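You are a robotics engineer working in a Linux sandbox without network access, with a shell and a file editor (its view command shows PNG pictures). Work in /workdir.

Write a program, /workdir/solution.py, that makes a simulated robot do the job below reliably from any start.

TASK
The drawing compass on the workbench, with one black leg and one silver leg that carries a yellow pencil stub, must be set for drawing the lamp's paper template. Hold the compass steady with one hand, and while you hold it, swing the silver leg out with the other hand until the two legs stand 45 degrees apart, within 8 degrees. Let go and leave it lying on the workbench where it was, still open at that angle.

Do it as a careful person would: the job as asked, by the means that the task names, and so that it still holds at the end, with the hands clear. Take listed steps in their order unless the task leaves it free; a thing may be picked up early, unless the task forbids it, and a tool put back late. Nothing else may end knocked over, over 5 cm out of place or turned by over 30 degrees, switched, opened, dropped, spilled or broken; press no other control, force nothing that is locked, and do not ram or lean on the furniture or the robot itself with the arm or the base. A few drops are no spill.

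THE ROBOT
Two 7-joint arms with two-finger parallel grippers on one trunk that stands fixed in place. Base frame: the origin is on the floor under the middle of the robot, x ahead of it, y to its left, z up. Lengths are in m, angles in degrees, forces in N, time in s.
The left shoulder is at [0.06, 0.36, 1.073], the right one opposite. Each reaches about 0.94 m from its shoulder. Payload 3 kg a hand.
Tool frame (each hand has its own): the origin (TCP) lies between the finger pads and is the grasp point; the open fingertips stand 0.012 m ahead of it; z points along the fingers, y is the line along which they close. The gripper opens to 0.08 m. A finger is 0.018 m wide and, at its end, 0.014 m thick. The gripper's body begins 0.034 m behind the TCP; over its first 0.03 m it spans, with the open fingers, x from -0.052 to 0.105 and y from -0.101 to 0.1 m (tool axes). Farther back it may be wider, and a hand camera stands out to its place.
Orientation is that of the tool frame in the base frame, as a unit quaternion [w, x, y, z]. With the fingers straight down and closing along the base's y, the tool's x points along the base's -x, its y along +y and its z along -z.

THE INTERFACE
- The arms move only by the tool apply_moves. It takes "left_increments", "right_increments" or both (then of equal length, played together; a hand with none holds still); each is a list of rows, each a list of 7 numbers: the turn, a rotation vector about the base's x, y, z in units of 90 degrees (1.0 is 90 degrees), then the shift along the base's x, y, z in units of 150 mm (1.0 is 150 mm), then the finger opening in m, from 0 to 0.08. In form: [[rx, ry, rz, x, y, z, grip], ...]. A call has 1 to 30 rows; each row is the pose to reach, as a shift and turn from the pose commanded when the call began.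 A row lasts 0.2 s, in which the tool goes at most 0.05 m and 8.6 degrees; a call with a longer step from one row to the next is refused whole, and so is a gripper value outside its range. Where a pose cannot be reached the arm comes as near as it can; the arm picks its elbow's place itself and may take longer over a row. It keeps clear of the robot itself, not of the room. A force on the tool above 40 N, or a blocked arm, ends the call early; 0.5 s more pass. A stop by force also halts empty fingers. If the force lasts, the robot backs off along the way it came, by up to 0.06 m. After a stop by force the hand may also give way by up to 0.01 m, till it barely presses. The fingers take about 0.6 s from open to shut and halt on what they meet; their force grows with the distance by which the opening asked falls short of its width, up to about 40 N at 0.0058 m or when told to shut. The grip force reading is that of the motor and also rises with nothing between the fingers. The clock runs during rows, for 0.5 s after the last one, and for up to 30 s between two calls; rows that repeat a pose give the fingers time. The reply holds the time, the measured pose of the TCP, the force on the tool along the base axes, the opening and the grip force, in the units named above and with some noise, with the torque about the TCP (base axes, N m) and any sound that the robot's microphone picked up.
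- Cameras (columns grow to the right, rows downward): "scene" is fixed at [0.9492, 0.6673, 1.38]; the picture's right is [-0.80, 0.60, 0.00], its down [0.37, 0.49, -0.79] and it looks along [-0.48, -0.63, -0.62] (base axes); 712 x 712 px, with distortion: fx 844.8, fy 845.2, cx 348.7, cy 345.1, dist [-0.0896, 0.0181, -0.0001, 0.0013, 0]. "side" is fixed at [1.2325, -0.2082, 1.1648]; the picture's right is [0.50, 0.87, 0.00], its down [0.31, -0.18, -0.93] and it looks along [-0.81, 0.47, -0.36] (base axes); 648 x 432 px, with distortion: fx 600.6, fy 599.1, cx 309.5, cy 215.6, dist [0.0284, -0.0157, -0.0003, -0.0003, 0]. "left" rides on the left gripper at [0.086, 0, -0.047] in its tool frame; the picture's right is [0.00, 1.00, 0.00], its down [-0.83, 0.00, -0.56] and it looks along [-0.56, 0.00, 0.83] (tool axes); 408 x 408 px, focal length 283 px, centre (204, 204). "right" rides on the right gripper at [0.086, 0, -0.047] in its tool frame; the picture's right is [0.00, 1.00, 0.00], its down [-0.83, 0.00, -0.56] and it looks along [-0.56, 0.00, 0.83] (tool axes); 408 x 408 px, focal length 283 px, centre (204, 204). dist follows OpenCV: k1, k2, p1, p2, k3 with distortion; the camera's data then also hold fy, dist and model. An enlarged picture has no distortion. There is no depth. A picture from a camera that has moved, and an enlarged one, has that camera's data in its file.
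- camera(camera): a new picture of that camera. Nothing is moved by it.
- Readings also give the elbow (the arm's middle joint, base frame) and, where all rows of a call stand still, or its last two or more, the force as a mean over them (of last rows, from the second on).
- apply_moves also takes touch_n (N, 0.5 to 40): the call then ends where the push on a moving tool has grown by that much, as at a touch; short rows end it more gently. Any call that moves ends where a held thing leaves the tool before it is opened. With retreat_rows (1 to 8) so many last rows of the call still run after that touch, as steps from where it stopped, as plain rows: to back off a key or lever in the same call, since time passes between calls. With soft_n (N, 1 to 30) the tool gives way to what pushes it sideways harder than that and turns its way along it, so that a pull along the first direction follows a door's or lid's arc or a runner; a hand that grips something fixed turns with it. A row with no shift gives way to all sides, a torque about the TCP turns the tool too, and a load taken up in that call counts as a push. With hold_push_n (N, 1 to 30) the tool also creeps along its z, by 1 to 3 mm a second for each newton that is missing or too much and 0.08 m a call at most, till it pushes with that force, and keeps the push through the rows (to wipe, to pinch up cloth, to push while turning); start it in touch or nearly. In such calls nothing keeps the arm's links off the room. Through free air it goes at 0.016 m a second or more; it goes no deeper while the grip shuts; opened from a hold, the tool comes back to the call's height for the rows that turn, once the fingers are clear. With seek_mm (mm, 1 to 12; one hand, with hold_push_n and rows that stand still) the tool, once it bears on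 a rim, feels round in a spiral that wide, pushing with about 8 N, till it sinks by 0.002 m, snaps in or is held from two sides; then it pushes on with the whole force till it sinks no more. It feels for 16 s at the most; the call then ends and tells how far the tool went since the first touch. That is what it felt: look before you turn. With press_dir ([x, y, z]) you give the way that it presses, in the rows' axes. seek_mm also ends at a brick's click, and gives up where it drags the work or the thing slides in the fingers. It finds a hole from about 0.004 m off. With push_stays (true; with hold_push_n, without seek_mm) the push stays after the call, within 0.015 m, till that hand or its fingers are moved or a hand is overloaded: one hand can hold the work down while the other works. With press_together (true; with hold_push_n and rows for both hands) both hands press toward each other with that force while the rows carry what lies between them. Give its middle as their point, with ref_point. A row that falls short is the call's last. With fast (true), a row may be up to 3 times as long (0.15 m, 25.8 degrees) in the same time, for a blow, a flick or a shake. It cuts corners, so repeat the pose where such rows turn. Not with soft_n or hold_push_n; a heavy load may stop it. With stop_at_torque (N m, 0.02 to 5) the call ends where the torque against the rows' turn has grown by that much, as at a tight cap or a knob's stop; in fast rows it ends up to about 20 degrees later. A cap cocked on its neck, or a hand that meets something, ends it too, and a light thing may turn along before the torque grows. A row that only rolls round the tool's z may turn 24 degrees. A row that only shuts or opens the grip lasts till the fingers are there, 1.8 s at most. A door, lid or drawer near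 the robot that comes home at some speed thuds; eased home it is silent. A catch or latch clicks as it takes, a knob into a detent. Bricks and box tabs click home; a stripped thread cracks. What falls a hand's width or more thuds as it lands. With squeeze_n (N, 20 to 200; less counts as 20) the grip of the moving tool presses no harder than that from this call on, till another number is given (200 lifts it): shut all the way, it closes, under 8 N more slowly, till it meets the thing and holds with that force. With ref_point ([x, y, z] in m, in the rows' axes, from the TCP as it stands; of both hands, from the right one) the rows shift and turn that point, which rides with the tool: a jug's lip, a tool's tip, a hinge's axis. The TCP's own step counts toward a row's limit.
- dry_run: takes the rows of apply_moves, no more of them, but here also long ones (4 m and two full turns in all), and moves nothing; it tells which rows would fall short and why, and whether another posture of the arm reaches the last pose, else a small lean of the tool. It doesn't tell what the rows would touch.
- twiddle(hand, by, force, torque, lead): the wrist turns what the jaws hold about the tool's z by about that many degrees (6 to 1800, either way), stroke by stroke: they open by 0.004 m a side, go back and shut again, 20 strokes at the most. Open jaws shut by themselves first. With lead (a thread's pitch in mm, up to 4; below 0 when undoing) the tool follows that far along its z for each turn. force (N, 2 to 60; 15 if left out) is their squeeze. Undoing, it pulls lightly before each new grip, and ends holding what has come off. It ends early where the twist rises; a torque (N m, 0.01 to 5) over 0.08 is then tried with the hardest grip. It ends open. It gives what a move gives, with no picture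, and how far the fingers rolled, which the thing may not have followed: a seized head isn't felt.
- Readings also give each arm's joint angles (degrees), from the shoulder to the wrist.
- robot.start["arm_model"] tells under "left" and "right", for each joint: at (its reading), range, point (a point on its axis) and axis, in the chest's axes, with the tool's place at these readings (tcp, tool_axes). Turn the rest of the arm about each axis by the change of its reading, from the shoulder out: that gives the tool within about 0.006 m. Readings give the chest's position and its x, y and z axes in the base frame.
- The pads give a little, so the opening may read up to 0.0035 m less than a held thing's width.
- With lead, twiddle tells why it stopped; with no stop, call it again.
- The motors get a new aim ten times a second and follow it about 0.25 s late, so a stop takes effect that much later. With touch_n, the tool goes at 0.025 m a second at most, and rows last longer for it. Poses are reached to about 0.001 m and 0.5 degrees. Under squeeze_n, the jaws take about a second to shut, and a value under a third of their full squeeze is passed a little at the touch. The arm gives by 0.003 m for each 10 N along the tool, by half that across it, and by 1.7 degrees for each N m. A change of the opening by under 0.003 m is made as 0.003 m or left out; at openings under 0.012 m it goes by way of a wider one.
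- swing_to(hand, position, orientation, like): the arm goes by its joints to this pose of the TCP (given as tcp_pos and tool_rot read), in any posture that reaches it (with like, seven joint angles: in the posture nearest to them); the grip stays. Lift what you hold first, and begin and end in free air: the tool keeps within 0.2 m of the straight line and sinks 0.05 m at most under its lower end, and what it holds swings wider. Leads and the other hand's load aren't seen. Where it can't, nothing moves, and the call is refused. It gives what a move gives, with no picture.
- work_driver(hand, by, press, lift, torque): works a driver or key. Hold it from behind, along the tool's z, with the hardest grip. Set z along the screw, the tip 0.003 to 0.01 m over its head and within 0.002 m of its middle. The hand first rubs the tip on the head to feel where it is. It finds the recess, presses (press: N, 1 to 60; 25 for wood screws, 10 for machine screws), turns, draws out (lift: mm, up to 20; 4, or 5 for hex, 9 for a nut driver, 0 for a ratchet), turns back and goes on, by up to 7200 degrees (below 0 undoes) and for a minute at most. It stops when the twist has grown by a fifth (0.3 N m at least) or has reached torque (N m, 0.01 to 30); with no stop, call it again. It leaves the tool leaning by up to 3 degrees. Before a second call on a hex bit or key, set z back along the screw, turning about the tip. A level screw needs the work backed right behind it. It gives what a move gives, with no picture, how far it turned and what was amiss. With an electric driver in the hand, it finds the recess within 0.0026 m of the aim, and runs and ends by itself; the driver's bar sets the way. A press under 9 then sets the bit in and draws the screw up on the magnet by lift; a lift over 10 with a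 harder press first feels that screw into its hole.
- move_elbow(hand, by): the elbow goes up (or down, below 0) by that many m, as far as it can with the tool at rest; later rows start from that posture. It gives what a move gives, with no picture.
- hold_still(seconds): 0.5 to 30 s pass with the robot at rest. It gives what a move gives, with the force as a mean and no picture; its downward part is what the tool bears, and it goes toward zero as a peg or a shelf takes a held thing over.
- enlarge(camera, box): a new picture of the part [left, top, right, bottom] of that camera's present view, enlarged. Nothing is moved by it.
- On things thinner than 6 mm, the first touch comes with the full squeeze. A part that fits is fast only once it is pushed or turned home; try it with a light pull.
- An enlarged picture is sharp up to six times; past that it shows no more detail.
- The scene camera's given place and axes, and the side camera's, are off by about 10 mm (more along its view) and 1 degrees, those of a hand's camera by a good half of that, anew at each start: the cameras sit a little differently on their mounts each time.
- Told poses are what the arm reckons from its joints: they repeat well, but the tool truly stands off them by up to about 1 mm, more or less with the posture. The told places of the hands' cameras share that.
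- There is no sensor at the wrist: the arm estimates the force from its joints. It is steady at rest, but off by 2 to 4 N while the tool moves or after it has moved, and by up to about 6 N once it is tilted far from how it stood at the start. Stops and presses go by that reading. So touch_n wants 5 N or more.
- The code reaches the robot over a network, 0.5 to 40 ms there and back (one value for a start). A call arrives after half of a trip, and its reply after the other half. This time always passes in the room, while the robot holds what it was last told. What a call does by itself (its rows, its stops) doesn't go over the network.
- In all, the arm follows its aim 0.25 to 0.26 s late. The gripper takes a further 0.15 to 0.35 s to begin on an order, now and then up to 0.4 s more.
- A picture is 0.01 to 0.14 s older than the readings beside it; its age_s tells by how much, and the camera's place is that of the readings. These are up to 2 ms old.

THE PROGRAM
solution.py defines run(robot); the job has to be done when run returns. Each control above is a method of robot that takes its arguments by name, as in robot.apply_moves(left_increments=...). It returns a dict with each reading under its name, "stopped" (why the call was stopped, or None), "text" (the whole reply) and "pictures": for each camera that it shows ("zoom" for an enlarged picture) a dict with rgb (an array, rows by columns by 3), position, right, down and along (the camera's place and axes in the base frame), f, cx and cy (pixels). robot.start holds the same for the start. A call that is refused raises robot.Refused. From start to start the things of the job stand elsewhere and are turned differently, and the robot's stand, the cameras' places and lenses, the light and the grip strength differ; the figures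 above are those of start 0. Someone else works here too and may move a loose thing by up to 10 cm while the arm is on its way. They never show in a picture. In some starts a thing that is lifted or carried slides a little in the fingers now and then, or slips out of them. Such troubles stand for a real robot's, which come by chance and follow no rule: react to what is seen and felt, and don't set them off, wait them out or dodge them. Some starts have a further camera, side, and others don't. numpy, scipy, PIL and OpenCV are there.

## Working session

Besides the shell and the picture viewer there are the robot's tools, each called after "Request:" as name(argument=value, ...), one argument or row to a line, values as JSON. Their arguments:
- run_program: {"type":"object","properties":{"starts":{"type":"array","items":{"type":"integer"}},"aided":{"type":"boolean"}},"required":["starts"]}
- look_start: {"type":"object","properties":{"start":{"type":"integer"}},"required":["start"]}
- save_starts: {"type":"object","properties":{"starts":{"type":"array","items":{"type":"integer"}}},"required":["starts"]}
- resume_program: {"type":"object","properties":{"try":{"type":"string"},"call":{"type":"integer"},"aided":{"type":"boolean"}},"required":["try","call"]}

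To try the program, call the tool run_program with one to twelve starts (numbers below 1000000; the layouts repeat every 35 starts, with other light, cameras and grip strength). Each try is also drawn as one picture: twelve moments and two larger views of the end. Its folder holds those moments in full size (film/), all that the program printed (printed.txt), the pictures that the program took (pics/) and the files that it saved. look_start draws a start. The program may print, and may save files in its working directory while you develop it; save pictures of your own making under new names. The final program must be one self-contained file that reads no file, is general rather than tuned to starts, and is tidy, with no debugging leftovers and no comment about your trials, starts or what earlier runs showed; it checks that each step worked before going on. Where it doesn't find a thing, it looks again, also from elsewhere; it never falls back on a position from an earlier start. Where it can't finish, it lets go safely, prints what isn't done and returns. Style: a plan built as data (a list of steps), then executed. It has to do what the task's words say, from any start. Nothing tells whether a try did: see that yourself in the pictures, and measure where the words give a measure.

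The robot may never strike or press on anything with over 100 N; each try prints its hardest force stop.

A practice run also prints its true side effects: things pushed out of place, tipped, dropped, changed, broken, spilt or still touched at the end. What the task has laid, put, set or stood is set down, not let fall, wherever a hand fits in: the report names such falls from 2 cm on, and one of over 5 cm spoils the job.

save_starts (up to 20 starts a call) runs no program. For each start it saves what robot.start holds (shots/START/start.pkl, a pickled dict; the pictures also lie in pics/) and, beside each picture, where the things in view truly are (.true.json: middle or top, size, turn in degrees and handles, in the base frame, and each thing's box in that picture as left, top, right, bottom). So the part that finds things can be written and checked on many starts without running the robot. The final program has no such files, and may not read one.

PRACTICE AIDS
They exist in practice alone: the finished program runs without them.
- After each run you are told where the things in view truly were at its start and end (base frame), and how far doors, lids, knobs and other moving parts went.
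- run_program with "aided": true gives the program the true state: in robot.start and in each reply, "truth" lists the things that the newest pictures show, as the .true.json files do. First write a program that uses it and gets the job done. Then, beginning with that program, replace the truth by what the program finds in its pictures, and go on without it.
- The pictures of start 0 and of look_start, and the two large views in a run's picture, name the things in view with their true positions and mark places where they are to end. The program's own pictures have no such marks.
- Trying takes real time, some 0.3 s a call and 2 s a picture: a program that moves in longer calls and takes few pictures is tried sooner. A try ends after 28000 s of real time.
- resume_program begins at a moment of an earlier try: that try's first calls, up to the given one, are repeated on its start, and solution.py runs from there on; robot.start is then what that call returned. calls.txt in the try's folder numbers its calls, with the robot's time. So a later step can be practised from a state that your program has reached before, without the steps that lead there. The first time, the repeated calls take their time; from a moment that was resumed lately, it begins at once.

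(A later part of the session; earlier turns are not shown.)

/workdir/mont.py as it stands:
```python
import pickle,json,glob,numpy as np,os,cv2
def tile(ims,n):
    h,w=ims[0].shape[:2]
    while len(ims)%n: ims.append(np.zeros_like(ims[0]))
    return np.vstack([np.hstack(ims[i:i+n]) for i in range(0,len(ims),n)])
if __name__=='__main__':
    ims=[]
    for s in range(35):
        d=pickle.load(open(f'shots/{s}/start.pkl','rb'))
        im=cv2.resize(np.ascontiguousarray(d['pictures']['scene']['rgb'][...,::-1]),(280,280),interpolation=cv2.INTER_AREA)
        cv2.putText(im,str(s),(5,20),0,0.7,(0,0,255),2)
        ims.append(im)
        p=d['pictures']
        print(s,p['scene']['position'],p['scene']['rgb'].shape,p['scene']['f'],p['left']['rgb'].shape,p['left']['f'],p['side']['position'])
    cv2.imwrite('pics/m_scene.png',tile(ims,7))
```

View /workdir/pics/m_scene.png

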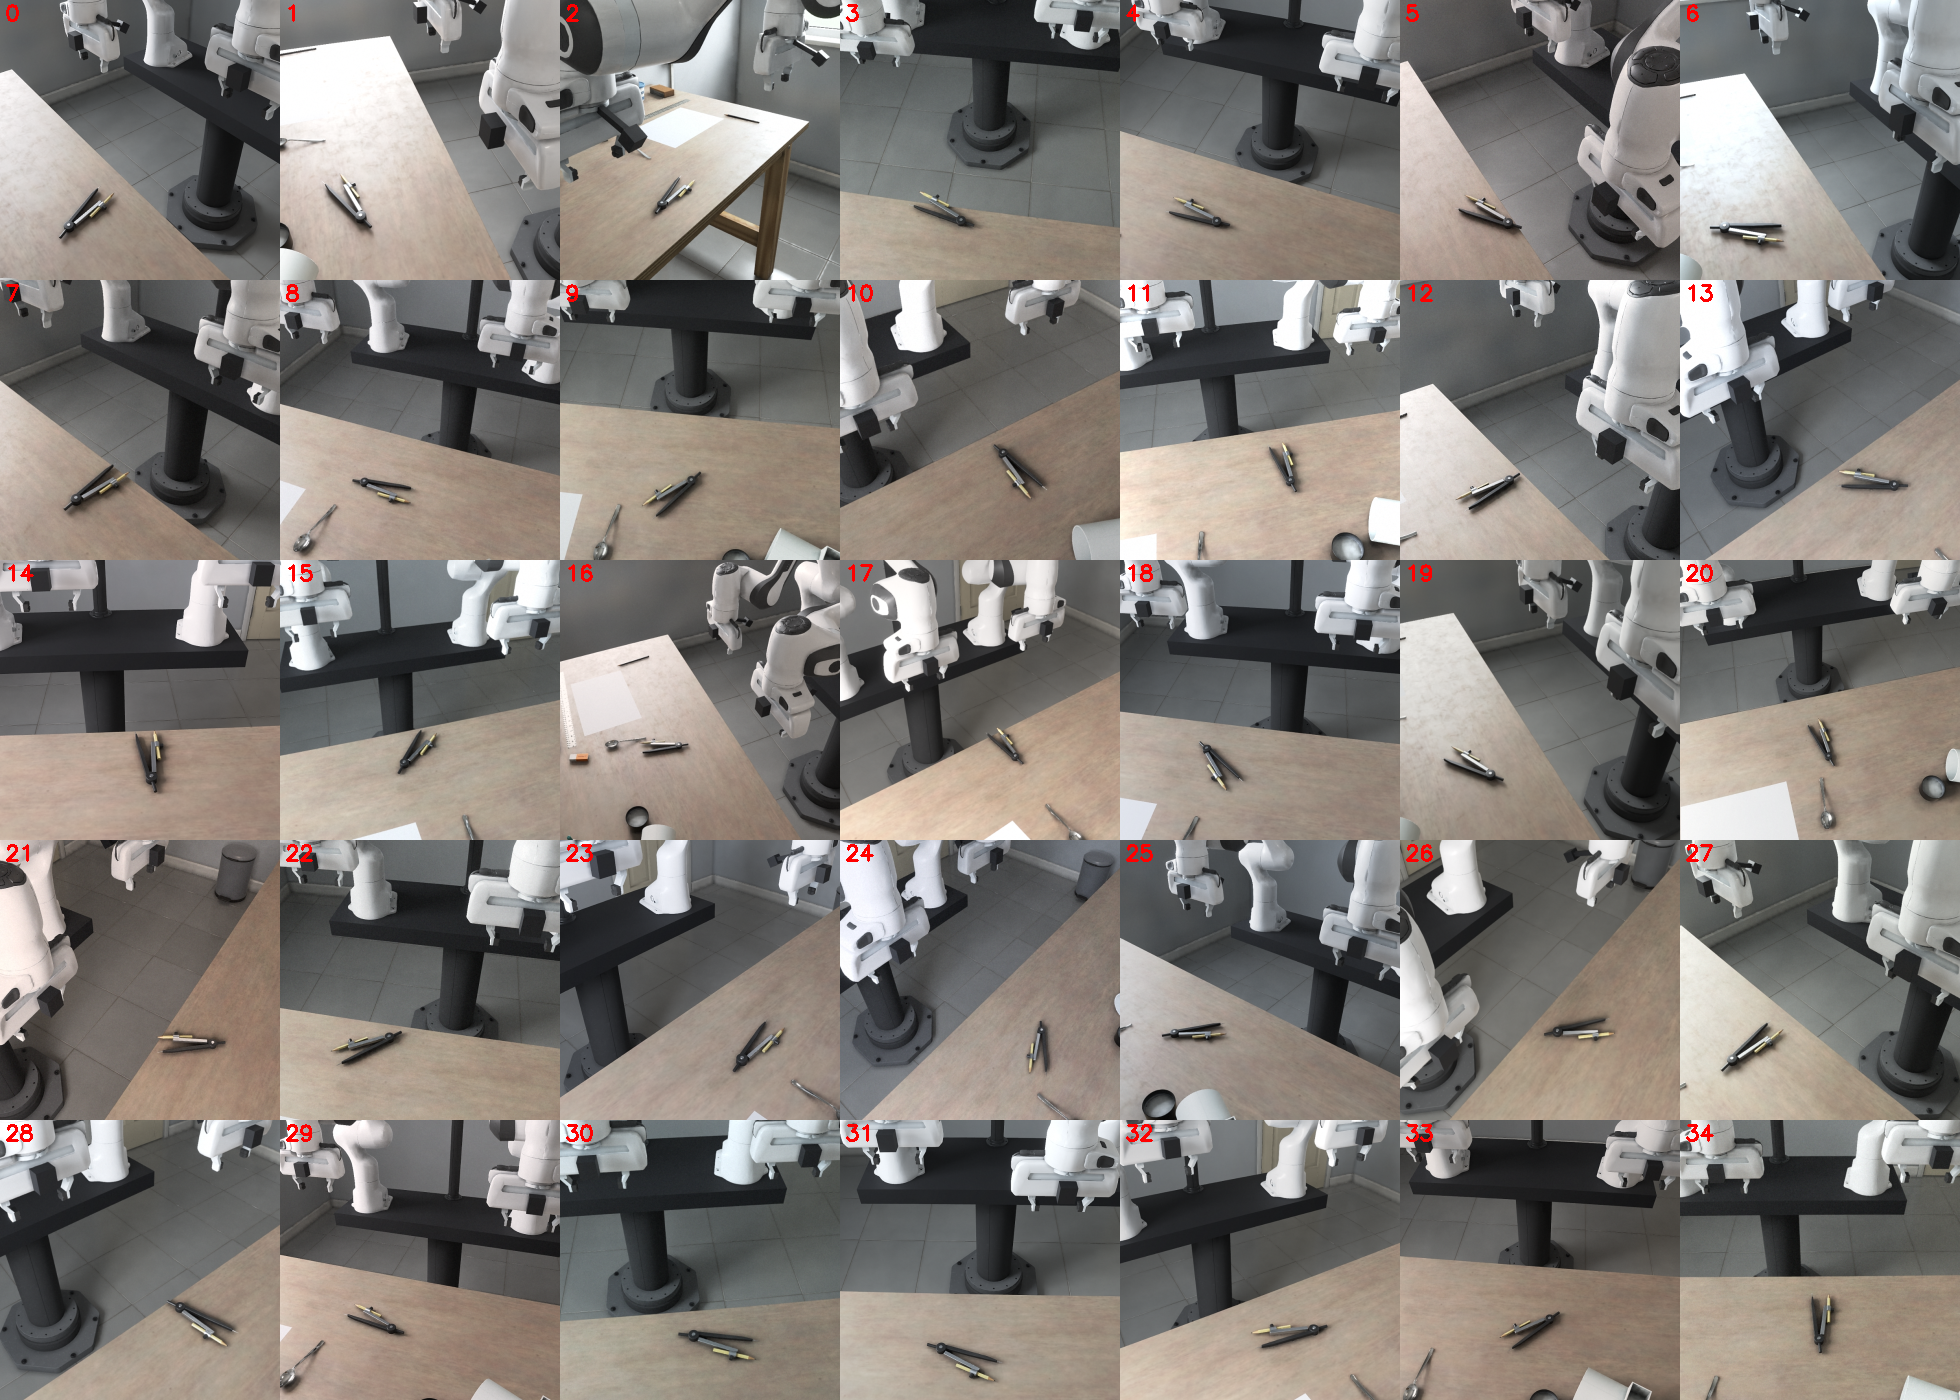

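```bash
cd /workdir; cat > solution.py <<'E'
import numpy as np, pickle
from scipy.spatial.transform import Rotation as Rot
def run(robot):
    s=robot.start
    T={t['name']:t for t in s['truth']} if isinstance(s['truth'],list) else s['truth']
    print(s['truth'])
    c=T['drawing compass']
    out={}
    for cam in ('scene','side'):
        p=s['pictures'][cam]
        d=np.array(c['centre'])-p['position']
        u=p['cx']+p['f']*d@p['right']/(d@p['along']); v=p['cy']+p['f']*d@p['down']/(d@p['along'])
        h=p['f']*0.1/(d@p['along'])
        r=robot.enlarge(camera=cam,box=[int(u-h),int(v-h),int(u+h),int(v+h)])
        print(r['text']); print({k:v for k,v in r['pictures']['zoom'].items() if k!='rgb'}, r['pictures']['zoom']['rgb'].shape)
        out[cam]=r
    # hand camera straight down over the compass
    R=Rot.from_euler('y',34,degrees=True)*Rot.from_quat([0,1,0,0])
    camp=np.array([0.086,0,-0.047])
    pos=np.array(c['centre'])+[0,0,0.2]-R.apply(camp)
    q=R.as_quat(); q=[q[3],*q[:3]]
    print(pos,q)
    r=robot.swing_to(hand='left',position=list(pos),orientation=q)
    print(r['text'])
    r=robot.camera(camera='left'); out['left']=r
    print(r['text'])
    r=robot.enlarge(camera='left',box=[54,54,354,354]); out['leftz']=r
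    print(r['pictures']['zoom']['rgb'].shape)
    r=robot.camera(camera='scene')
    r=robot.camera(camera='side')
    r=robot.apply_moves(left_increments=[[0,0,0,0,0,0.1,0.0]]*3)
    print(r['text'], list(r['pictures']))
    pickle.dump(out,open('out.pkl','wb'))
E
```

```text
(no output)
```

Request:
run_program(
  starts=[0],
  aided=true,
)

```text
start 0: the program crashed; ended at 0 s after 3 calls; force stops 0; side effects: none; picture: runs/003_start0/film.png
truly, at the start (base frame, m): drawing compass middle [0.766, 0.197, 0.786], turned -155.0 degrees; compass leg middle [0.743, 0.213, 0.786], turned to 12.0 degrees (shut 0.0, open 75.0)
truly, at the end (base frame, m): drawing compass middle [0.766, 0.197, 0.786], turned -155.0 degrees; compass leg middle [0.743, 0.213, 0.786], turned to 12.0 degrees (shut 0.0, open 75.0)
truly, parts that move: compass leg turns from 0 (shut) to 75 (open) degrees: 12 at the start, 12 to 12 on the way, 12 at the end
[{'name': 'drawing compass', 'centre': [0.766, 0.197, 0.786], 'size': [0.167, 0.022, 0.012], 'yaw': -155.0, 'tilt': 0, 'foot_top_z': [0.78, 0.792]}, {'name': 'compass leg', 'centre': [0.743, 0.213, 0.786], 'handles': [[0.743, 0.213, 0.786]], 'moves': 'turns', 'axis': [0.0, 0.0, -1.0], 'pivot': [0.813, 0.219, 0.786], 'now': 12.0, 'shut_open': [0.0, 75.0]}]
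3.07 times; it has an f, cx and cy of its own
{'position': array([0.9492, 0.6673, 1.38  ]), 'right': array([-0.7963,  0.6049,  0.    ]), 'down': array([ 0.3741,  0.4925, -0.7858]), 'along': array([-0.4753, -0.6257, -0.6185]), 'f': 2592.3, 'cx': 846.1, 'cy': -228.9, 'age_s': 0.116} (712, 712, 3)
2.55 times; it has an f, cx and cy of its own
{'position': array([ 1.2325, -0.2082,  1.1648]), 'right': array([0.5012, 0.8653, 0.    ]), 'down': array([ 0.3149, -0.1824, -0.9315]), 'along': array([-0.806 ,  0.4668, -0.3639]), 'f': 1532.3, 'cx': 72.0, 'cy': -67.5, 'age_s': 0.138} (436, 648, 3)
[0.81101516 0.197      0.89894464] [np.float64(-0.29237170472273677), np.float64(0.0), np.float64(0.9563047559630354), np.float64(0.0)]
Traceback (most recent call last):
  File "solution.py", line 23, in run
    r=robot.swing_to(hand='left',position=list(pos),orientation=q)
Refused: it found no way there; nothing moved
```

```bash
cd /workdir; ls -R runs/003_start0; cat runs/003_start0/calls.txt
```

```text
runs/003_start0:
calls.txt
film
film.png
pics
printed.txt
solution.py

runs/003_start0/film:
00_0s.png
01_0s.png
02_0s.png
03_0s.png
04_0s.png
05_0s.png
06_0s.png
07_0s.png
08_0s.png
09_0s.png
10_0s.png
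11_0s.png

runs/003_start0/pics:
000_left.json
000_left.png
000_right.json
000_right.png
000_scene.json
000_scene.png
000_side.json
000_side.png
001_zoom.json
001_zoom.png
002_zoom.json
002_zoom.png
1 0.1 s enlarge
2 0.1 s enlarge
```

View /workdir/runs/003_start0/pics/001_zoom.png

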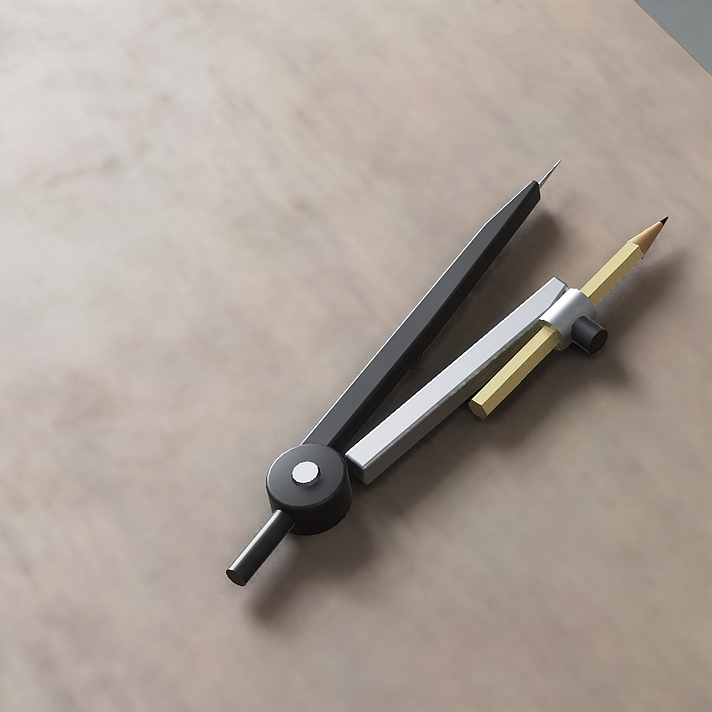

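View /workdir/runs/003_start0/pics/002_zoom.png

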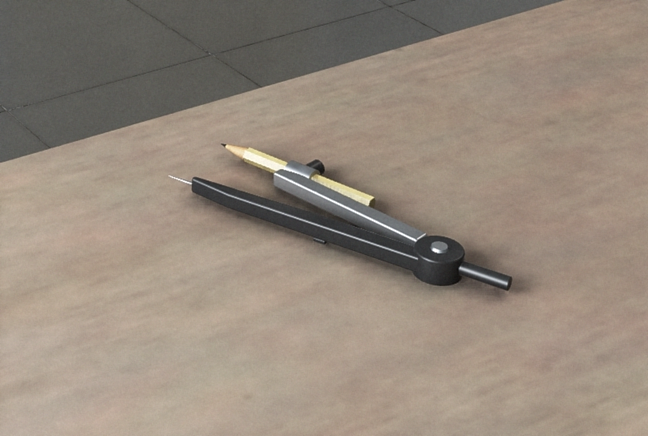

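View /workdir/runs/003_start0/film.png

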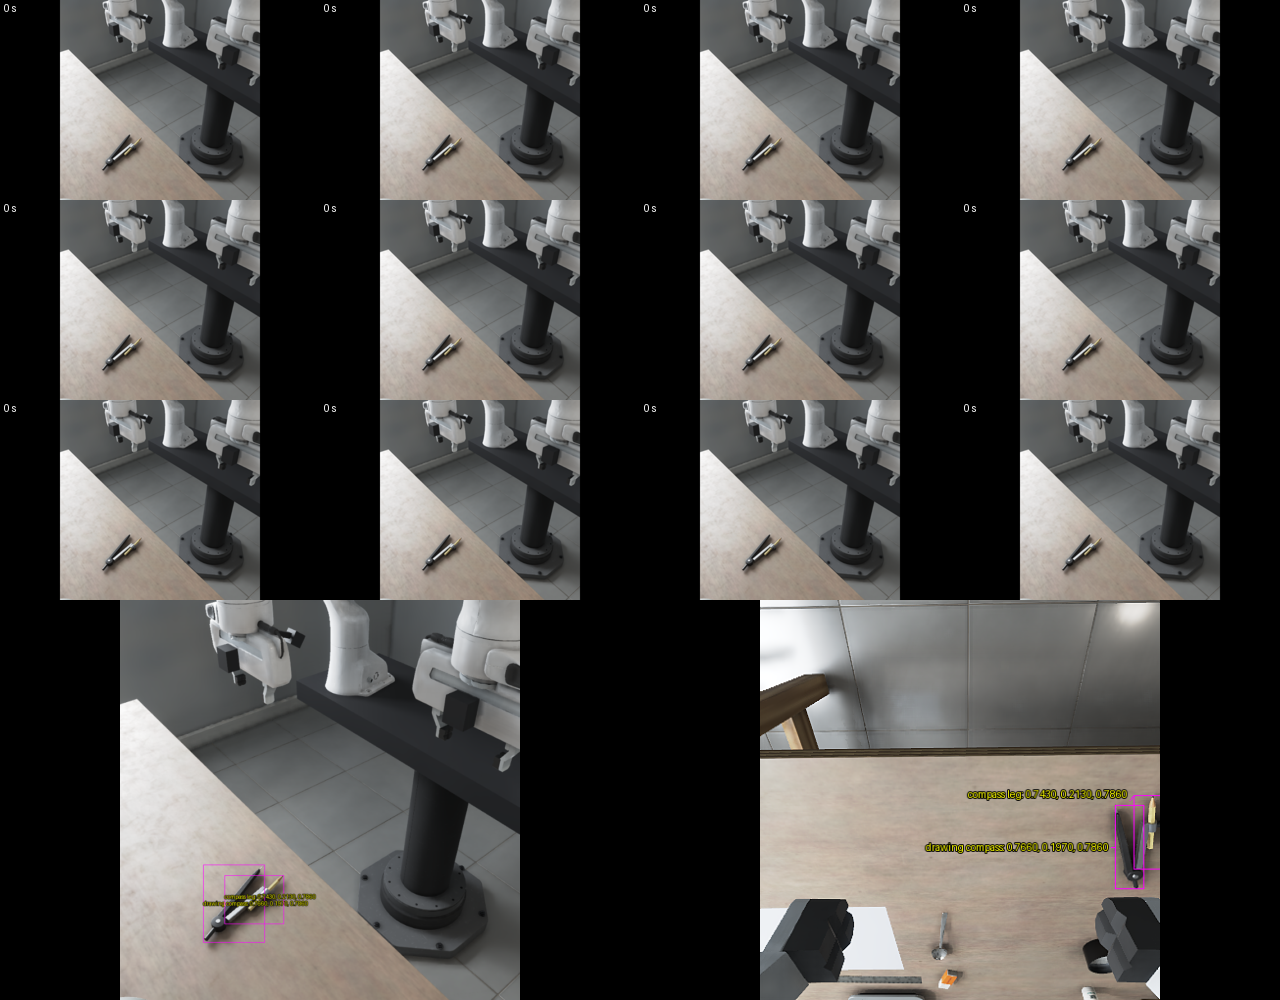

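```bash
cd /workdir; cat > rect.py <<'E'
import json,numpy as np,cv2,sys
def load(p):
    c=json.load(open(p+'.json')); c={k:(np.array(v) if isinstance(v,list) else v) for k,v in c.items()}
    c['rgb']=cv2.imread(p+'.png')[...,::-1].copy(); return c
def proj(c,P):
    d=P-c['position']; z=d@c['along']; x=d@c['right']/z; y=d@c['down']/z
    if 'dist' in c:
        k1,k2,p1,p2,k3=c['dist']; r=x*x+y*y; g=1+k1*r+k2*r*r+k3*r**3
        x,y=x*g+2*p1*x*y+p2*(r+2*x*x), y*g+p1*(r+2*y*y)+2*p2*x*y
    return np.stack([c['cx']+c['f']*x,c['cy']+c.get('fy',c['f'])*y],-1)
def back(c,u,v,z):
    d=c['along']+(u-c['cx'])/c['f']*c['right']+(v-c['cy'])/c['f']*c['down']
    return c['position']+d*(z-c['position'][2])/d[2]
def rect(c,o,yaw,z,s=7,xr=(-45,145),yr=(-60,30)):
    a=np.radians(yaw); ex=np.array([np.cos(a),np.sin(a),0]); ey=np.array([-np.sin(a),np.cos(a),0])
    X,Y=np.meshgrid(np.arange(xr[0]*s,xr[1]*s)/s,np.arange(yr[1]*s,yr[0]*s,-1)/s)
    P=np.array([o[0],o[1],z])+X[...,None]*ex/1000+Y[...,None]*ey/1000
    uv=proj(c,P).astype(np.float32)
    im=cv2.remap(c['rgb'],uv[...,0],uv[...,1],cv2.INTER_CUBIC)[...,::-1].copy()
    for x in range(-40,xr[1],10):
        for y in range(-60,yr[1],10):
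            cv2.circle(im,(int((x-xr[0])*s),int((yr[1]-y)*s)),1 if (x%50 or y%50) else 3,(0,0,255),-1)
    return im
if __name__=='__main__':
    c=load('runs/003_start0/pics/001_zoom')
    o=back(c,305,472,0.793); print(o)
    a=rect(c,o,-155,0.790)
    c=load('runs/003_start0/pics/002_zoom')
    o=back(c,439,246,0.793); print(o)
    b=rect(c,o,-155,0.790)
    cv2.imwrite('pics/r.png',np.vstack([a,b]))
E
python3 rect.py
```

```text
[0.80231119 0.23017243 0.793     ]
[0.81573938 0.21875155 0.793     ]
```

View /workdir/pics/r.png

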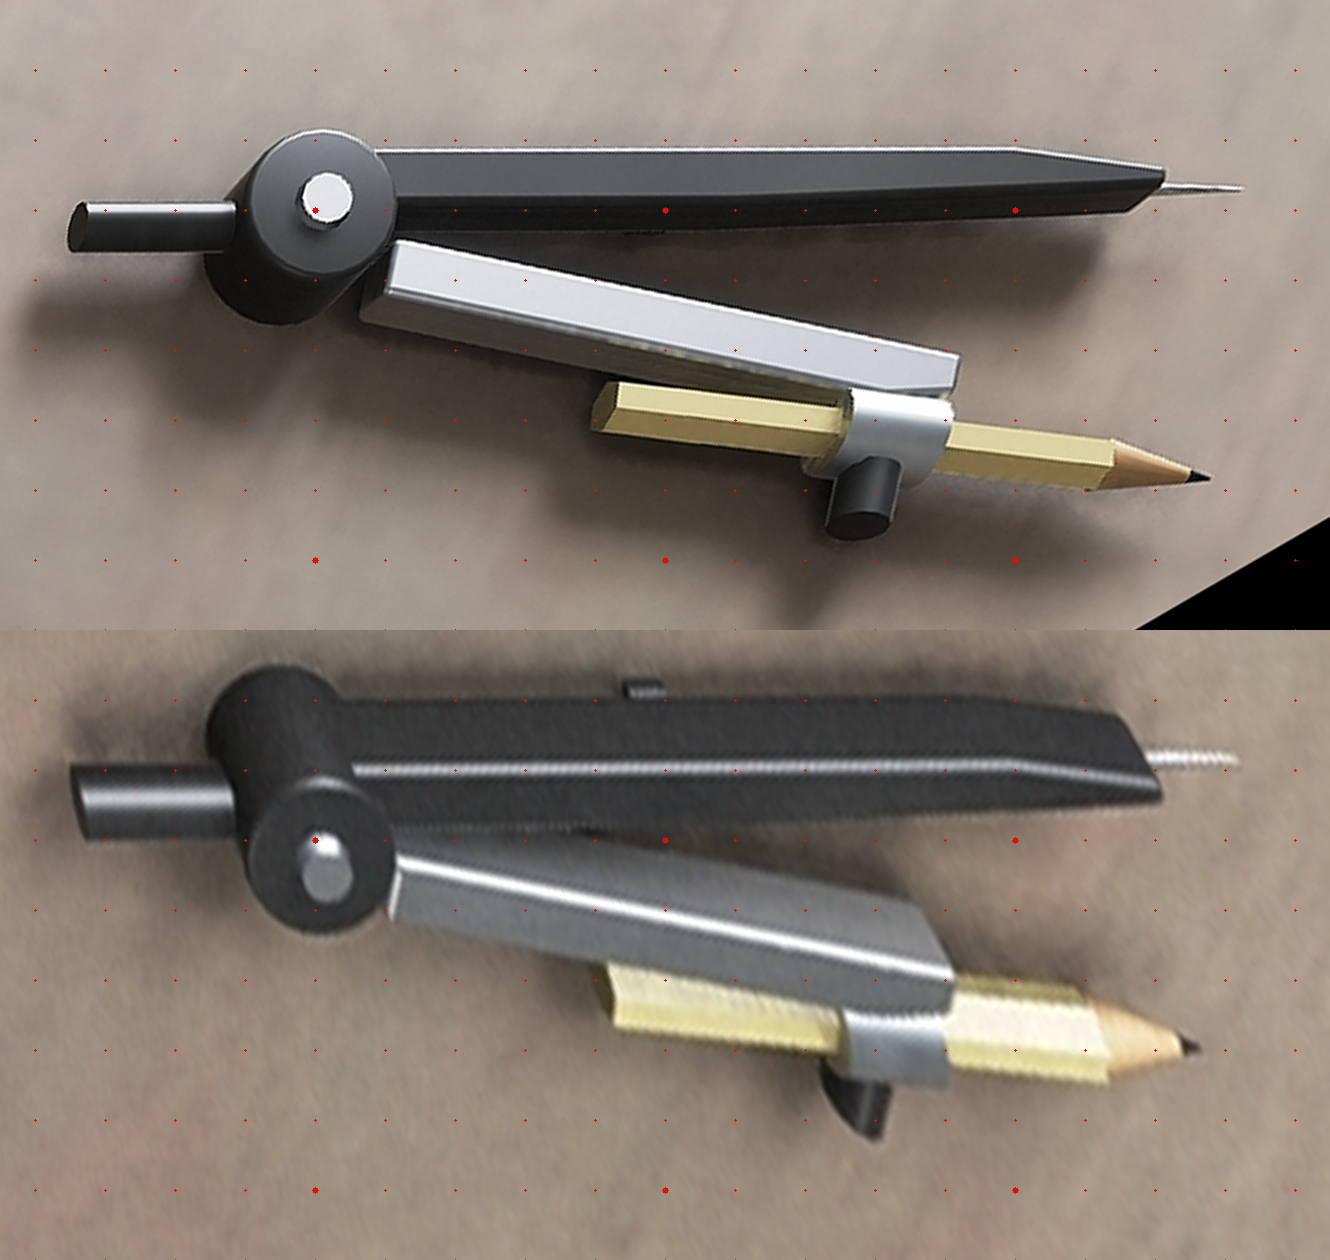

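```bash
cd /workdir; cat > h.py <<'E'
import numpy as np, pickle, time
from scipy.spatial.transform import Rotation as Rot
DOWN=Rot.from_quat([0,1,0,0])
def q2r(q): return Rot.from_quat([q[1],q[2],q[3],q[0]])
def tool(yaw,pitch=0,roll=0):
    # yaw about base z from DOWN; pitch>0: fingers lean toward tool +x (camera side goes up)
    return Rot.from_euler('z',yaw,degrees=True)*DOWN*Rot.from_euler('y',pitch,degrees=True)*Rot.from_euler('x',roll,degrees=True)
class H:
    def __init__(s,robot):
        s.r=robot; s.last=robot.start
        s.pose={h:(np.array(robot.start[h+'_tcp_pos']),q2r(robot.start[h+'_tool_rot'])) for h in ('left','right')}
        s.grip={h:0.08 for h in ('left','right')}
    def row(s,h,p,R,g):
        p0,R0=s.pose[h]
        return [*map(float,(R*R0.inv()).as_rotvec()/(np.pi/2)),*map(float,(p-p0)/0.15),float(g)]
    def go(s,step=0.04,ang=7,extra=0,kw={},**goals):
        n=1
        for h,(p,R,g) in goals.items():
            p0,R0=s.pose[h]
            n=max(n,int(np.ceil(max(np.linalg.norm(p-p0)/step,np.degrees((R*R0.inv()).magnitude())/ang))))
        paths={}
        for h,(p,R,g) in goals.items():
            p0,R0=s.pose[h]; w=(R*R0.inv()).as_rotvec()
            paths[h]=[(p0+(np.array(p)-p0)*k/n,Rot.from_rotvec(w*k/n)*R0,g) for k in range(1,n+1)]
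            paths[h]+=[paths[h][-1]]*extra
        return s.play(paths,**kw)
    def play(s,paths,**kw):
        n=len(next(iter(paths.values())))
        for i in range(0,n,30):
            a={h+'_increments':[s.row(h,*x) for x in P[i:i+30]] for h,P in paths.items()}
            r=s.last=s.r.apply_moves(**a,**kw)
            for h,P in paths.items():
                x=P[i:i+30][-1]; s.pose[h]=(np.array(x[0]),x[1]); s.grip[h]=x[2]
                err=np.linalg.norm(np.array(r[h+'_tcp_pos'])-x[0])
                if r['stopped'] or err>0.004:
                    print('!!',h,'err',err,r['stopped'])
                    s.pose[h]=(np.array(r[h+'_tcp_pos']),q2r(r[h+'_tool_rot']))
            if r['stopped']: break
        return r
    def zoom(s,cam,P,half):
        p=s.r.start['pictures'][cam]
        d=np.array(P)-p['position']
        u=p['cx']+p['f']*d@p['right']/(d@p['along']); v=p['cy']+p['f']*d@p['down']/(d@p['along'])
        h=p['f']*half/(d@p['along']); Hh,W=p['rgb'].shape[:2]
        return s.r.enlarge(camera=cam,box=[int(max(0,u-h*W/Hh)),int(max(0,v-h)),int(min(W,u+h*W/Hh)),int(min(Hh,v+h))])
E
cat > body.py <<'E'
def run(robot):
    m=H(robot)
    r=m.go(left=(np.array([0.70,0.25,0.90]),tool(0),0.08),right=(np.array([0.70,-0.15,0.90]),tool(0),0.08),extra=2)
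    print(r['text'],list(r['pictures']))
    t=time.time()
    def dry(**goals):
        a={h+'_increments':[m.row(h,p,R,0.03) for p,R in P] for h,P in goals.items()}
        t=time.time(); r=robot.dry_run(**a); print('DRY',time.time()-t,{k:v for k,v in r.items() if k!='pictures'})
    dry(right=[(np.array([0.70,y,0.90]),tool(0)) for y in np.arange(-0.05,0.12,0.01)])
    dry(left=[(np.array([0.70,0.15,0.90]),tool(-90))]*16,right=[(np.array([0.70,y,0.90]),tool(90)) for y in np.arange(-0.05,0.105,0.01)])
    dry(left=[(np.array([x,0.25,0.79]),tool(0)) for x in np.arange(0.75,0.95,0.01)])
    r=m.go(left=(np.array([0.70,0.2,0.85]),tool(-60),0.03),extra=3)
    m.zoom('scene',[0.70,0.2,0.87],0.06); m.zoom('side',[0.70,0.2,0.87],0.05)
    m.zoom('scene',[0.70,0.2,0.95],0.2); m.zoom('side',[0.70,0.2,0.95],0.2)
    r=m.go(left=(np.array([0.70,0.2,0.85]),tool(-30),0.03),extra=3)
    m.zoom('scene',[0.70,0.2,0.87],0.06); m.zoom('side',[0.70,0.2,0.87],0.05)
    r=m.go(left=(np.array([0.70,0.2,0.85]),tool(60),0.03),extra=3)
    m.zoom('side',[0.70,0.2,0.87],0.05);m.zoom('side',[0.70,0.2,0.95],0.2)
    robot.camera(camera='left')
    robot.enlarge(camera='left',box=[104,208,304,408])
    print(r['text'])
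E
cat h.py body.py > solution.py
```

```text
(no output)
```

Request:
run_program(
  starts=[0],
  aided=true,
)

```text
start 0: the program ran to its end; ended at 12 s after 17 calls; force stops 0; side effects: none; picture: runs/004_start0/film.png
truly, at the start (base frame, m): drawing compass middle [0.766, 0.197, 0.786], turned -155.0 degrees; compass leg middle [0.743, 0.213, 0.786], turned to 12.0 degrees (shut 0.0, open 75.0)
truly, at the end (base frame, m): drawing compass middle [0.766, 0.197, 0.786], turned -155.0 degrees; compass leg middle [0.743, 0.213, 0.786], turned to 12.0 degrees (shut 0.0, open 75.0); small powder cup middle [1.023, 0.228, 0.796], turned -90.0 degrees; teaspoon middle [0.98, -0.065, 0.787], turned -8.0 degrees; pipe lamp body middle [1.008, 0.36, 0.836], turned -114.0 degrees; paper sheet middle [1.005, -0.3, 0.78], its own corners [[0.897, -0.153, 0.78], [0.903, -0.45, 0.78], [1.113, -0.447, 0.78], [1.107, -0.15, 0.78]], 100% lying open
truly, parts that move: compass leg turns from 0 (shut) to 75 (open) degrees: 12 at the start, 12 to 12 on the way, 12 at the end
, -0.153, 0.78], [0.903, -0.45, 0.78], [1.113, -0.447, 0.78], [1.107, -0.15, 0.78]], 'lies_open': 1.0}]}
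DRY 0.24163293838500977 {'stopped': None, 'text': 'left hand would fall short: row 12, 13, 14, 15, 16, 17, 18, 19, 20 (row 12: the arm is stretched; short by 0.004 m and 0.0 degrees; no clear posture reaches the last pose from here)', 'left hand would fall short': 'row 12, 13, 14, 15, 16, 17, 18, 19, 20 (row 12: the arm is stretched; short by 0.004 m and 0.0 degrees; no clear posture reaches the last pose from here)', 'truth': [{'name': 'drawing compass', 'centre': [0.766, 0.197, 0.786], 'size': [0.167, 0.022, 0.012], 'yaw': -155.0, 'tilt': 0, 'foot_top_z': [0.78, 0.792]}, {'name': 'compass leg', 'centre': [0.743, 0.213, 0.786], 'handles': [[0.743, 0.213, 0.786]], 'moves': 'turns', 'axis': [0.0, 0.0, -1.0], 'pivot': [0.813, 0.219, 0.786], 'now': 12.0, 'shut_open': [0.0, 75.0]}, {'name': 'teaspoon', 'centre': [0.98, -0.065, 0.787], 'size': [0.14, 0.029, 0.014], 'yaw': -8.0, 'tilt': 0, 'foot_top_z': [0.78, 0.794], 'handles': [[0.961, -0.062, 0.787]]}, {'name': 'pipe lamp body', 'centre': [1.008, 0.36, 0.836], 'size': [0.129, 0.089, 0.112], 'yaw': -114.0, 'tilt': 0, 'foot_top_z': [0.78, 0.892]}, {'name': 'small powder cup', 'centre': [1.023, 0.228, 0.796], 'size': [0.064, 0.064, 0.033], 'yaw': -90.0, 'tilt': 0, 'foot_top_z': [0.78, 0.813]}, {'name': 'paper sheet', 'centre': [1.005, -0.3, 0.78], 'corners': [[1.113, -0.447, 0.78], [1.107, -0.15, 0.78], [0.897, -0.153, 0.78], [0.903, -0.45, 0.78]], 'top_z': 0.78, 'own_corners': [[0.897, -0.153, 0.78], [0.903, -0.45, 0.78], [1.113, -0.447, 0.78], [1.107, -0.15, 0.78]], 'lies_open': 1.0}]}
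clock: 11.5
left_tcp_pos: [0.7003, 0.2004, 0.8501]
left_tool_rot: [0.0, -0.5, 0.866, 0.0]
left_force: [0.9, -0.1, -0.8]
left_mean force: [0.9, -0.35, -0.75]
left_moment: [-0.02, -0.29, -0.02]
left_gripper_width: 0.03
left_grasp_force: 0.1
left_joint angles: [19.3, 35.6, -5.8, 101.7, 4.9, 43.0, 71.0]
left_elbow: [0.2988, 0.2849, 1.282]
right_tcp_pos: [0.7003, -0.1499, 0.9004]
right_tool_rot: [0.0, 0.0, 1.0, 0.0]
right_force: [1.2, -0.2, -0.1]
right_mean force: [1.19, -0.23, -0.03]
right_moment: [-0.15, 0.13, 0.08]
right_gripper_width: 0.08
right_grasp_force: 0.1
right_joint angles: [17.9, 32.7, 0.3, 97.8, -0.2, 49.5, 18.3]
right_elbow: [0.2889, -0.2861, 1.2941]
left joints allow a turn about the tool's z of: [310.0, -70.0]
chest position: [0.0001, -0.0001, 1.073]
chest axes: [[1.0, 0.0, 0.0], [0.0, 1.0, 0.0], [0.0, 0.0, 1.0]]
```

```bash
cd /workdir; grep DRY runs/004_start0/printed.txt | cut -c1-420; ls runs/004_start0/pics | grep png; cat runs/004_start0/calls.txt; python3 -c "
import cv2,glob,numpy as np
from mont import tile
fs=sorted(glob.glob('runs/004_start0/pics/*zoom.png'))
ims=[]
for f in fs:
    im=cv2.imread(f); c=np.zeros((480,640,3),np.uint8); s=min(640/im.shape[1],480/im.shape[0]); im=cv2.resize(im,None,fx=s,fy=s); c[:im.shape[0],:im.shape[1]]=im[:480,:640]; ims.append(c)
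cv2.imwrite('pics/z.png',tile(ims,3))"
```

```text
DRY 0.19665288925170898 {'stopped': None, 'text': 'right hand would fall short: row 17 (row 17: the arm would meet the other arm; short by 0.01 m and 0.0 degrees; no clear posture reaches the last pose from here; it does with the tool turned by [11.0, -11.0, 0.0] degrees about the base axes)', 'right hand would fall short': 'row 17 (row 17: the arm would meet the other arm; short by 0.01 m and 0.0 degrees; no clear p
DRY 0.35654258728027344 {'stopped': None, 'text': 'right hand would fall short: row 11, 12, 13, 14, 15, 16 (row 11: the arm would meet the other arm; short by 0.01 m and 0.0 degrees; another posture of the arm reaches the last pose)', 'right hand would fall short': 'row 11, 12, 13, 14, 15, 16 (row 11: the arm would meet the other arm; short by 0.01 m and 0.0 degrees; another posture of the arm reaches the last pose)'
DRY 0.24163293838500977 {'stopped': None, 'text': 'left hand would fall short: row 12, 13, 14, 15, 16, 17, 18, 19, 20 (row 12: the arm is stretched; short by 0.004 m and 0.0 degrees; no clear posture reaches the last pose from here)', 'left hand would fall short': 'row 12, 13, 14, 15, 16, 17, 18, 19, 20 (row 12: the arm is stretched; short by 0.004 m and 0.0 degrees; no clear posture reaches the last pose from here)'
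000_left.png
000_right.png
000_scene.png
000_side.png
007_zoom.png
008_zoom.png
009_zoom.png
010_zoom.png
012_zoom.png
013_zoom.png
016_zoom.png
017_zoom.png
018_left.png
019_zoom.png
1 2.5 s apply_moves
2 2.6 s dry_run
3 2.6 s dry_run
4 2.6 s dry_run
5 5.5 s apply_moves
6 5.5 s enlarge
7 5.5 s enlarge
8 5.6 s enlarge
9 5.6 s enlarge
10 7.7 s apply_moves
11 7.7 s enlarge
12 7.8 s enlarge
13 11.5 s apply_moves
14 11.5 s enlarge
15 11.5 s enlarge
16 11.5 s camera
17 11.6 s enlarge
```

View /workdir/pics/z.png

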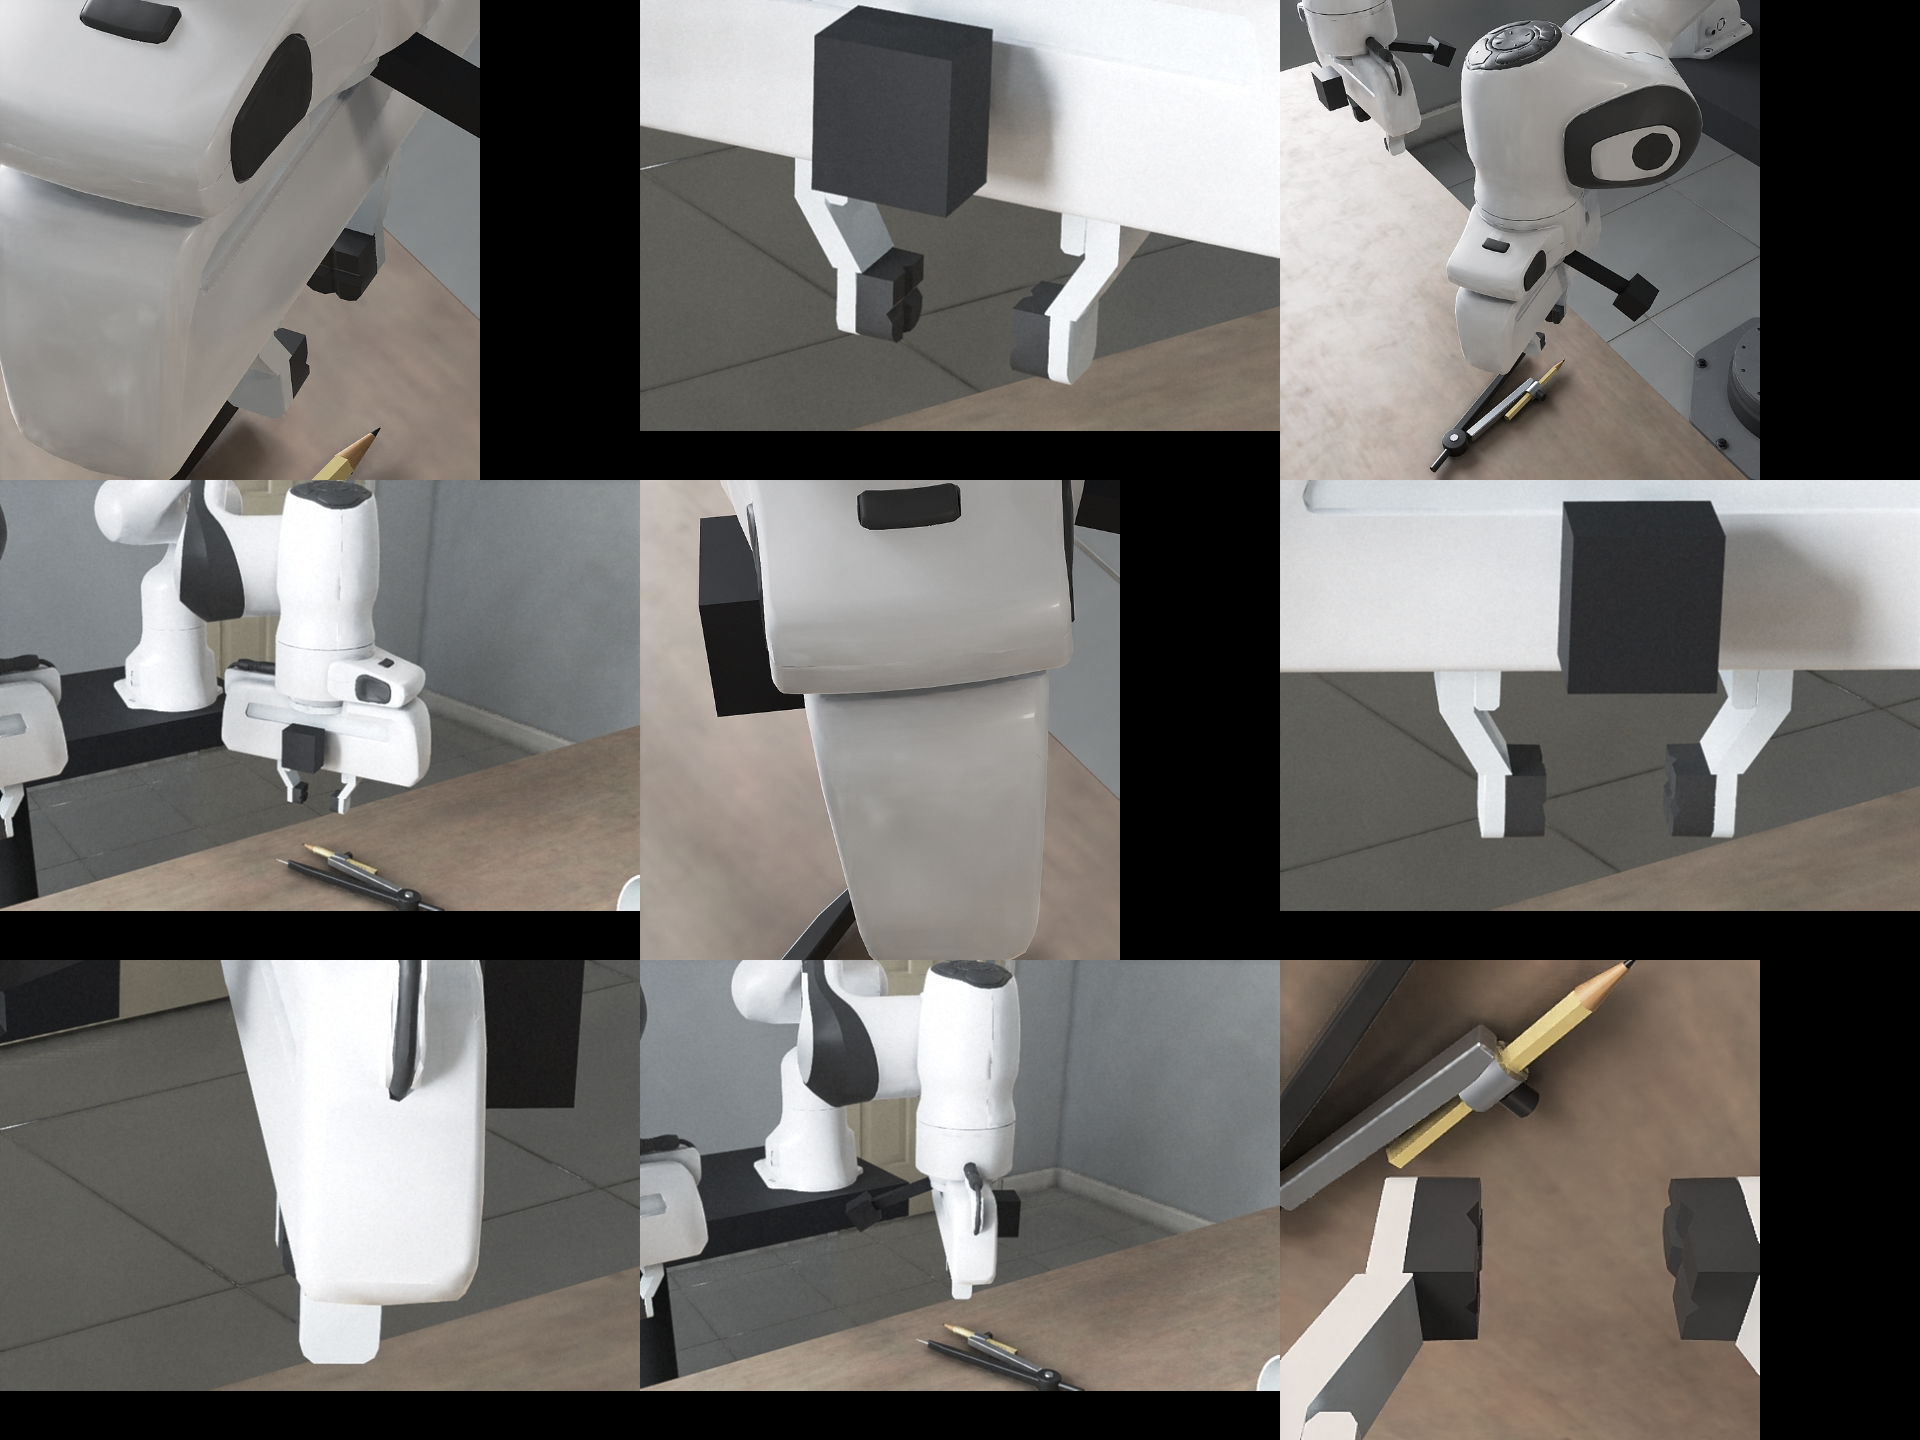

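```bash
cd /workdir; cat > body.py <<'E'
def show(r,tag):
    print(tag,r['stopped'],*[f"{h[0]}: p{r[h+'_tcp_pos']} F{r.get(h+'_mean force',r[h+'_force'])} M{r[h+'_moment']} w{r[h+'_gripper_width']} g{r[h+'_grasp_force']}" for h in ('left','right')],sep='\n    ')
    T={t['name']:t for t in r.get('truth',[])}
    if 'compass leg' in T: print('    truth',T['compass leg']['pivot'],T['compass leg']['now'],T['drawing compass']['yaw'],T['drawing compass']['tilt'],T['drawing compass']['foot_top_z'])
def run(robot):
    m=H(robot)
    T={t['name']:t for t in robot.start['truth']}
    piv=np.array(T['compass leg']['pivot']); piv[2]=0.78; yaw=T['drawing compass']['yaw']
    Z=lambda a:Rot.from_euler('z',a,degrees=True)
    up=np.array([0,0,1.])
    def grasp(P,R,c):
        x,y,z=R.as_matrix().T
        return np.array([P[0],P[1],0.78+c+0.012*abs(z[2])+0.009*abs(x[2])])-0.007*np.array([z[0],z[1],0])
    Rh=tool(yaw,-18); ph=grasp(piv+Z(yaw).apply([-0.024,0,0]),Rh,0.0015)
    Rm=tool(yaw-6+180,-18); pm=grasp(piv+Z(yaw).apply([0.102,-0.035,0]),Rm,0.0015)
    r=m.go(left=(ph+0.08*up+[0,0.03,0],Rh,0.024),right=(pm+0.08*up+[0,-0.05,0],Rm,0.024),extra=2); show(r,'hover')
    robot.camera(camera='left');robot.camera(camera='right')
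    r=m.go(left=(ph+0.012*up,Rh,0.024),extra=2); show(r,'near')
    r=m.go(left=(ph-0.006*up,Rh,0.024),step=0.002,kw=dict(touch_n=5)); show(r,'touch'); print(r['text']); print('expect',ph-0.0015*up)
    r=robot.hold_still(seconds=0.5); show(r,'still')
    r=m.go(left=(ph,Rh,0.024),extra=2); show(r,'at')
    r=m.go(left=(ph,Rh,0.0),extra=4); show(r,'shut')
    robot.camera(camera='left');m.zoom('side',piv,0.06)
    r=m.go(right=(pm+0.012*up,Rm,0.024),extra=2); show(r,'near')
    r=m.go(right=(pm,Rm,0.024),step=0.003,extra=2,kw=dict(touch_n=5)); show(r,'at')
    robot.camera(camera='right');m.zoom('side',piv,0.15)
    r=m.go(right=(pm,Rm,0.0),extra=4,kw=dict(squeeze_n=20)); show(r,'shut')
    for k in range(3):
        P=[(piv+Z(-a).apply(pm-piv),Z(-a)*Rm,0.0) for a in np.linspace(11*k,11*k+11,7)[1:]]
        r=m.play({'right':P+[P[-1]]*2}); robot.camera(camera='left'); show(r,'swing')
    robot.camera(camera='right');m.zoom('side',piv,0.15);m.zoom('scene',piv,0.15)
    p,R=m.pose['right']
    r=m.go(right=(p,R,0.024),extra=3); show(r,'open')
    r=m.go(right=(p+0.08*up+[0,-0.03,0],R,0.024)); show(r,'up')
    r=m.go(left=(ph,Rh,0.024),extra=3); show(r,'open')
    r=m.go(left=(ph+0.08*up,Rh,0.024)); show(r,'up')
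    r=robot.camera(camera='left'); show(r,'end')
    # fingertip shape by touch
    for pit,rol in ((0,0),(20,0),(35,0),(0,10),(0,-10),(30,8)):
        R=tool(-30,pit,rol); x,y,z=R.as_matrix().T
        low=0.012*abs(z[2])+0.009*abs(x[2])+(0.01+0.014)*abs(y[2])
        p=np.array([0.75,0.2,0.78+low])
        m.go(left=(p+0.06*up,R,0.02));m.go(left=(p+0.006*up,R,0.02),extra=2)
        r0=m.last
        r=m.go(left=(p-0.008*up,R,0.02),step=0.001,kw=dict(touch_n=5))
        r=robot.hold_still(seconds=0.5)
        print('touch',pit,rol,'dz',r['left_tcp_pos'][2]-p[2],r0['left_force'],r['left_force'])
        m.go(left=(p+0.06*up,R,0.02))
E
cat h.py body.py > solution.py
```

```text
(no output)
```

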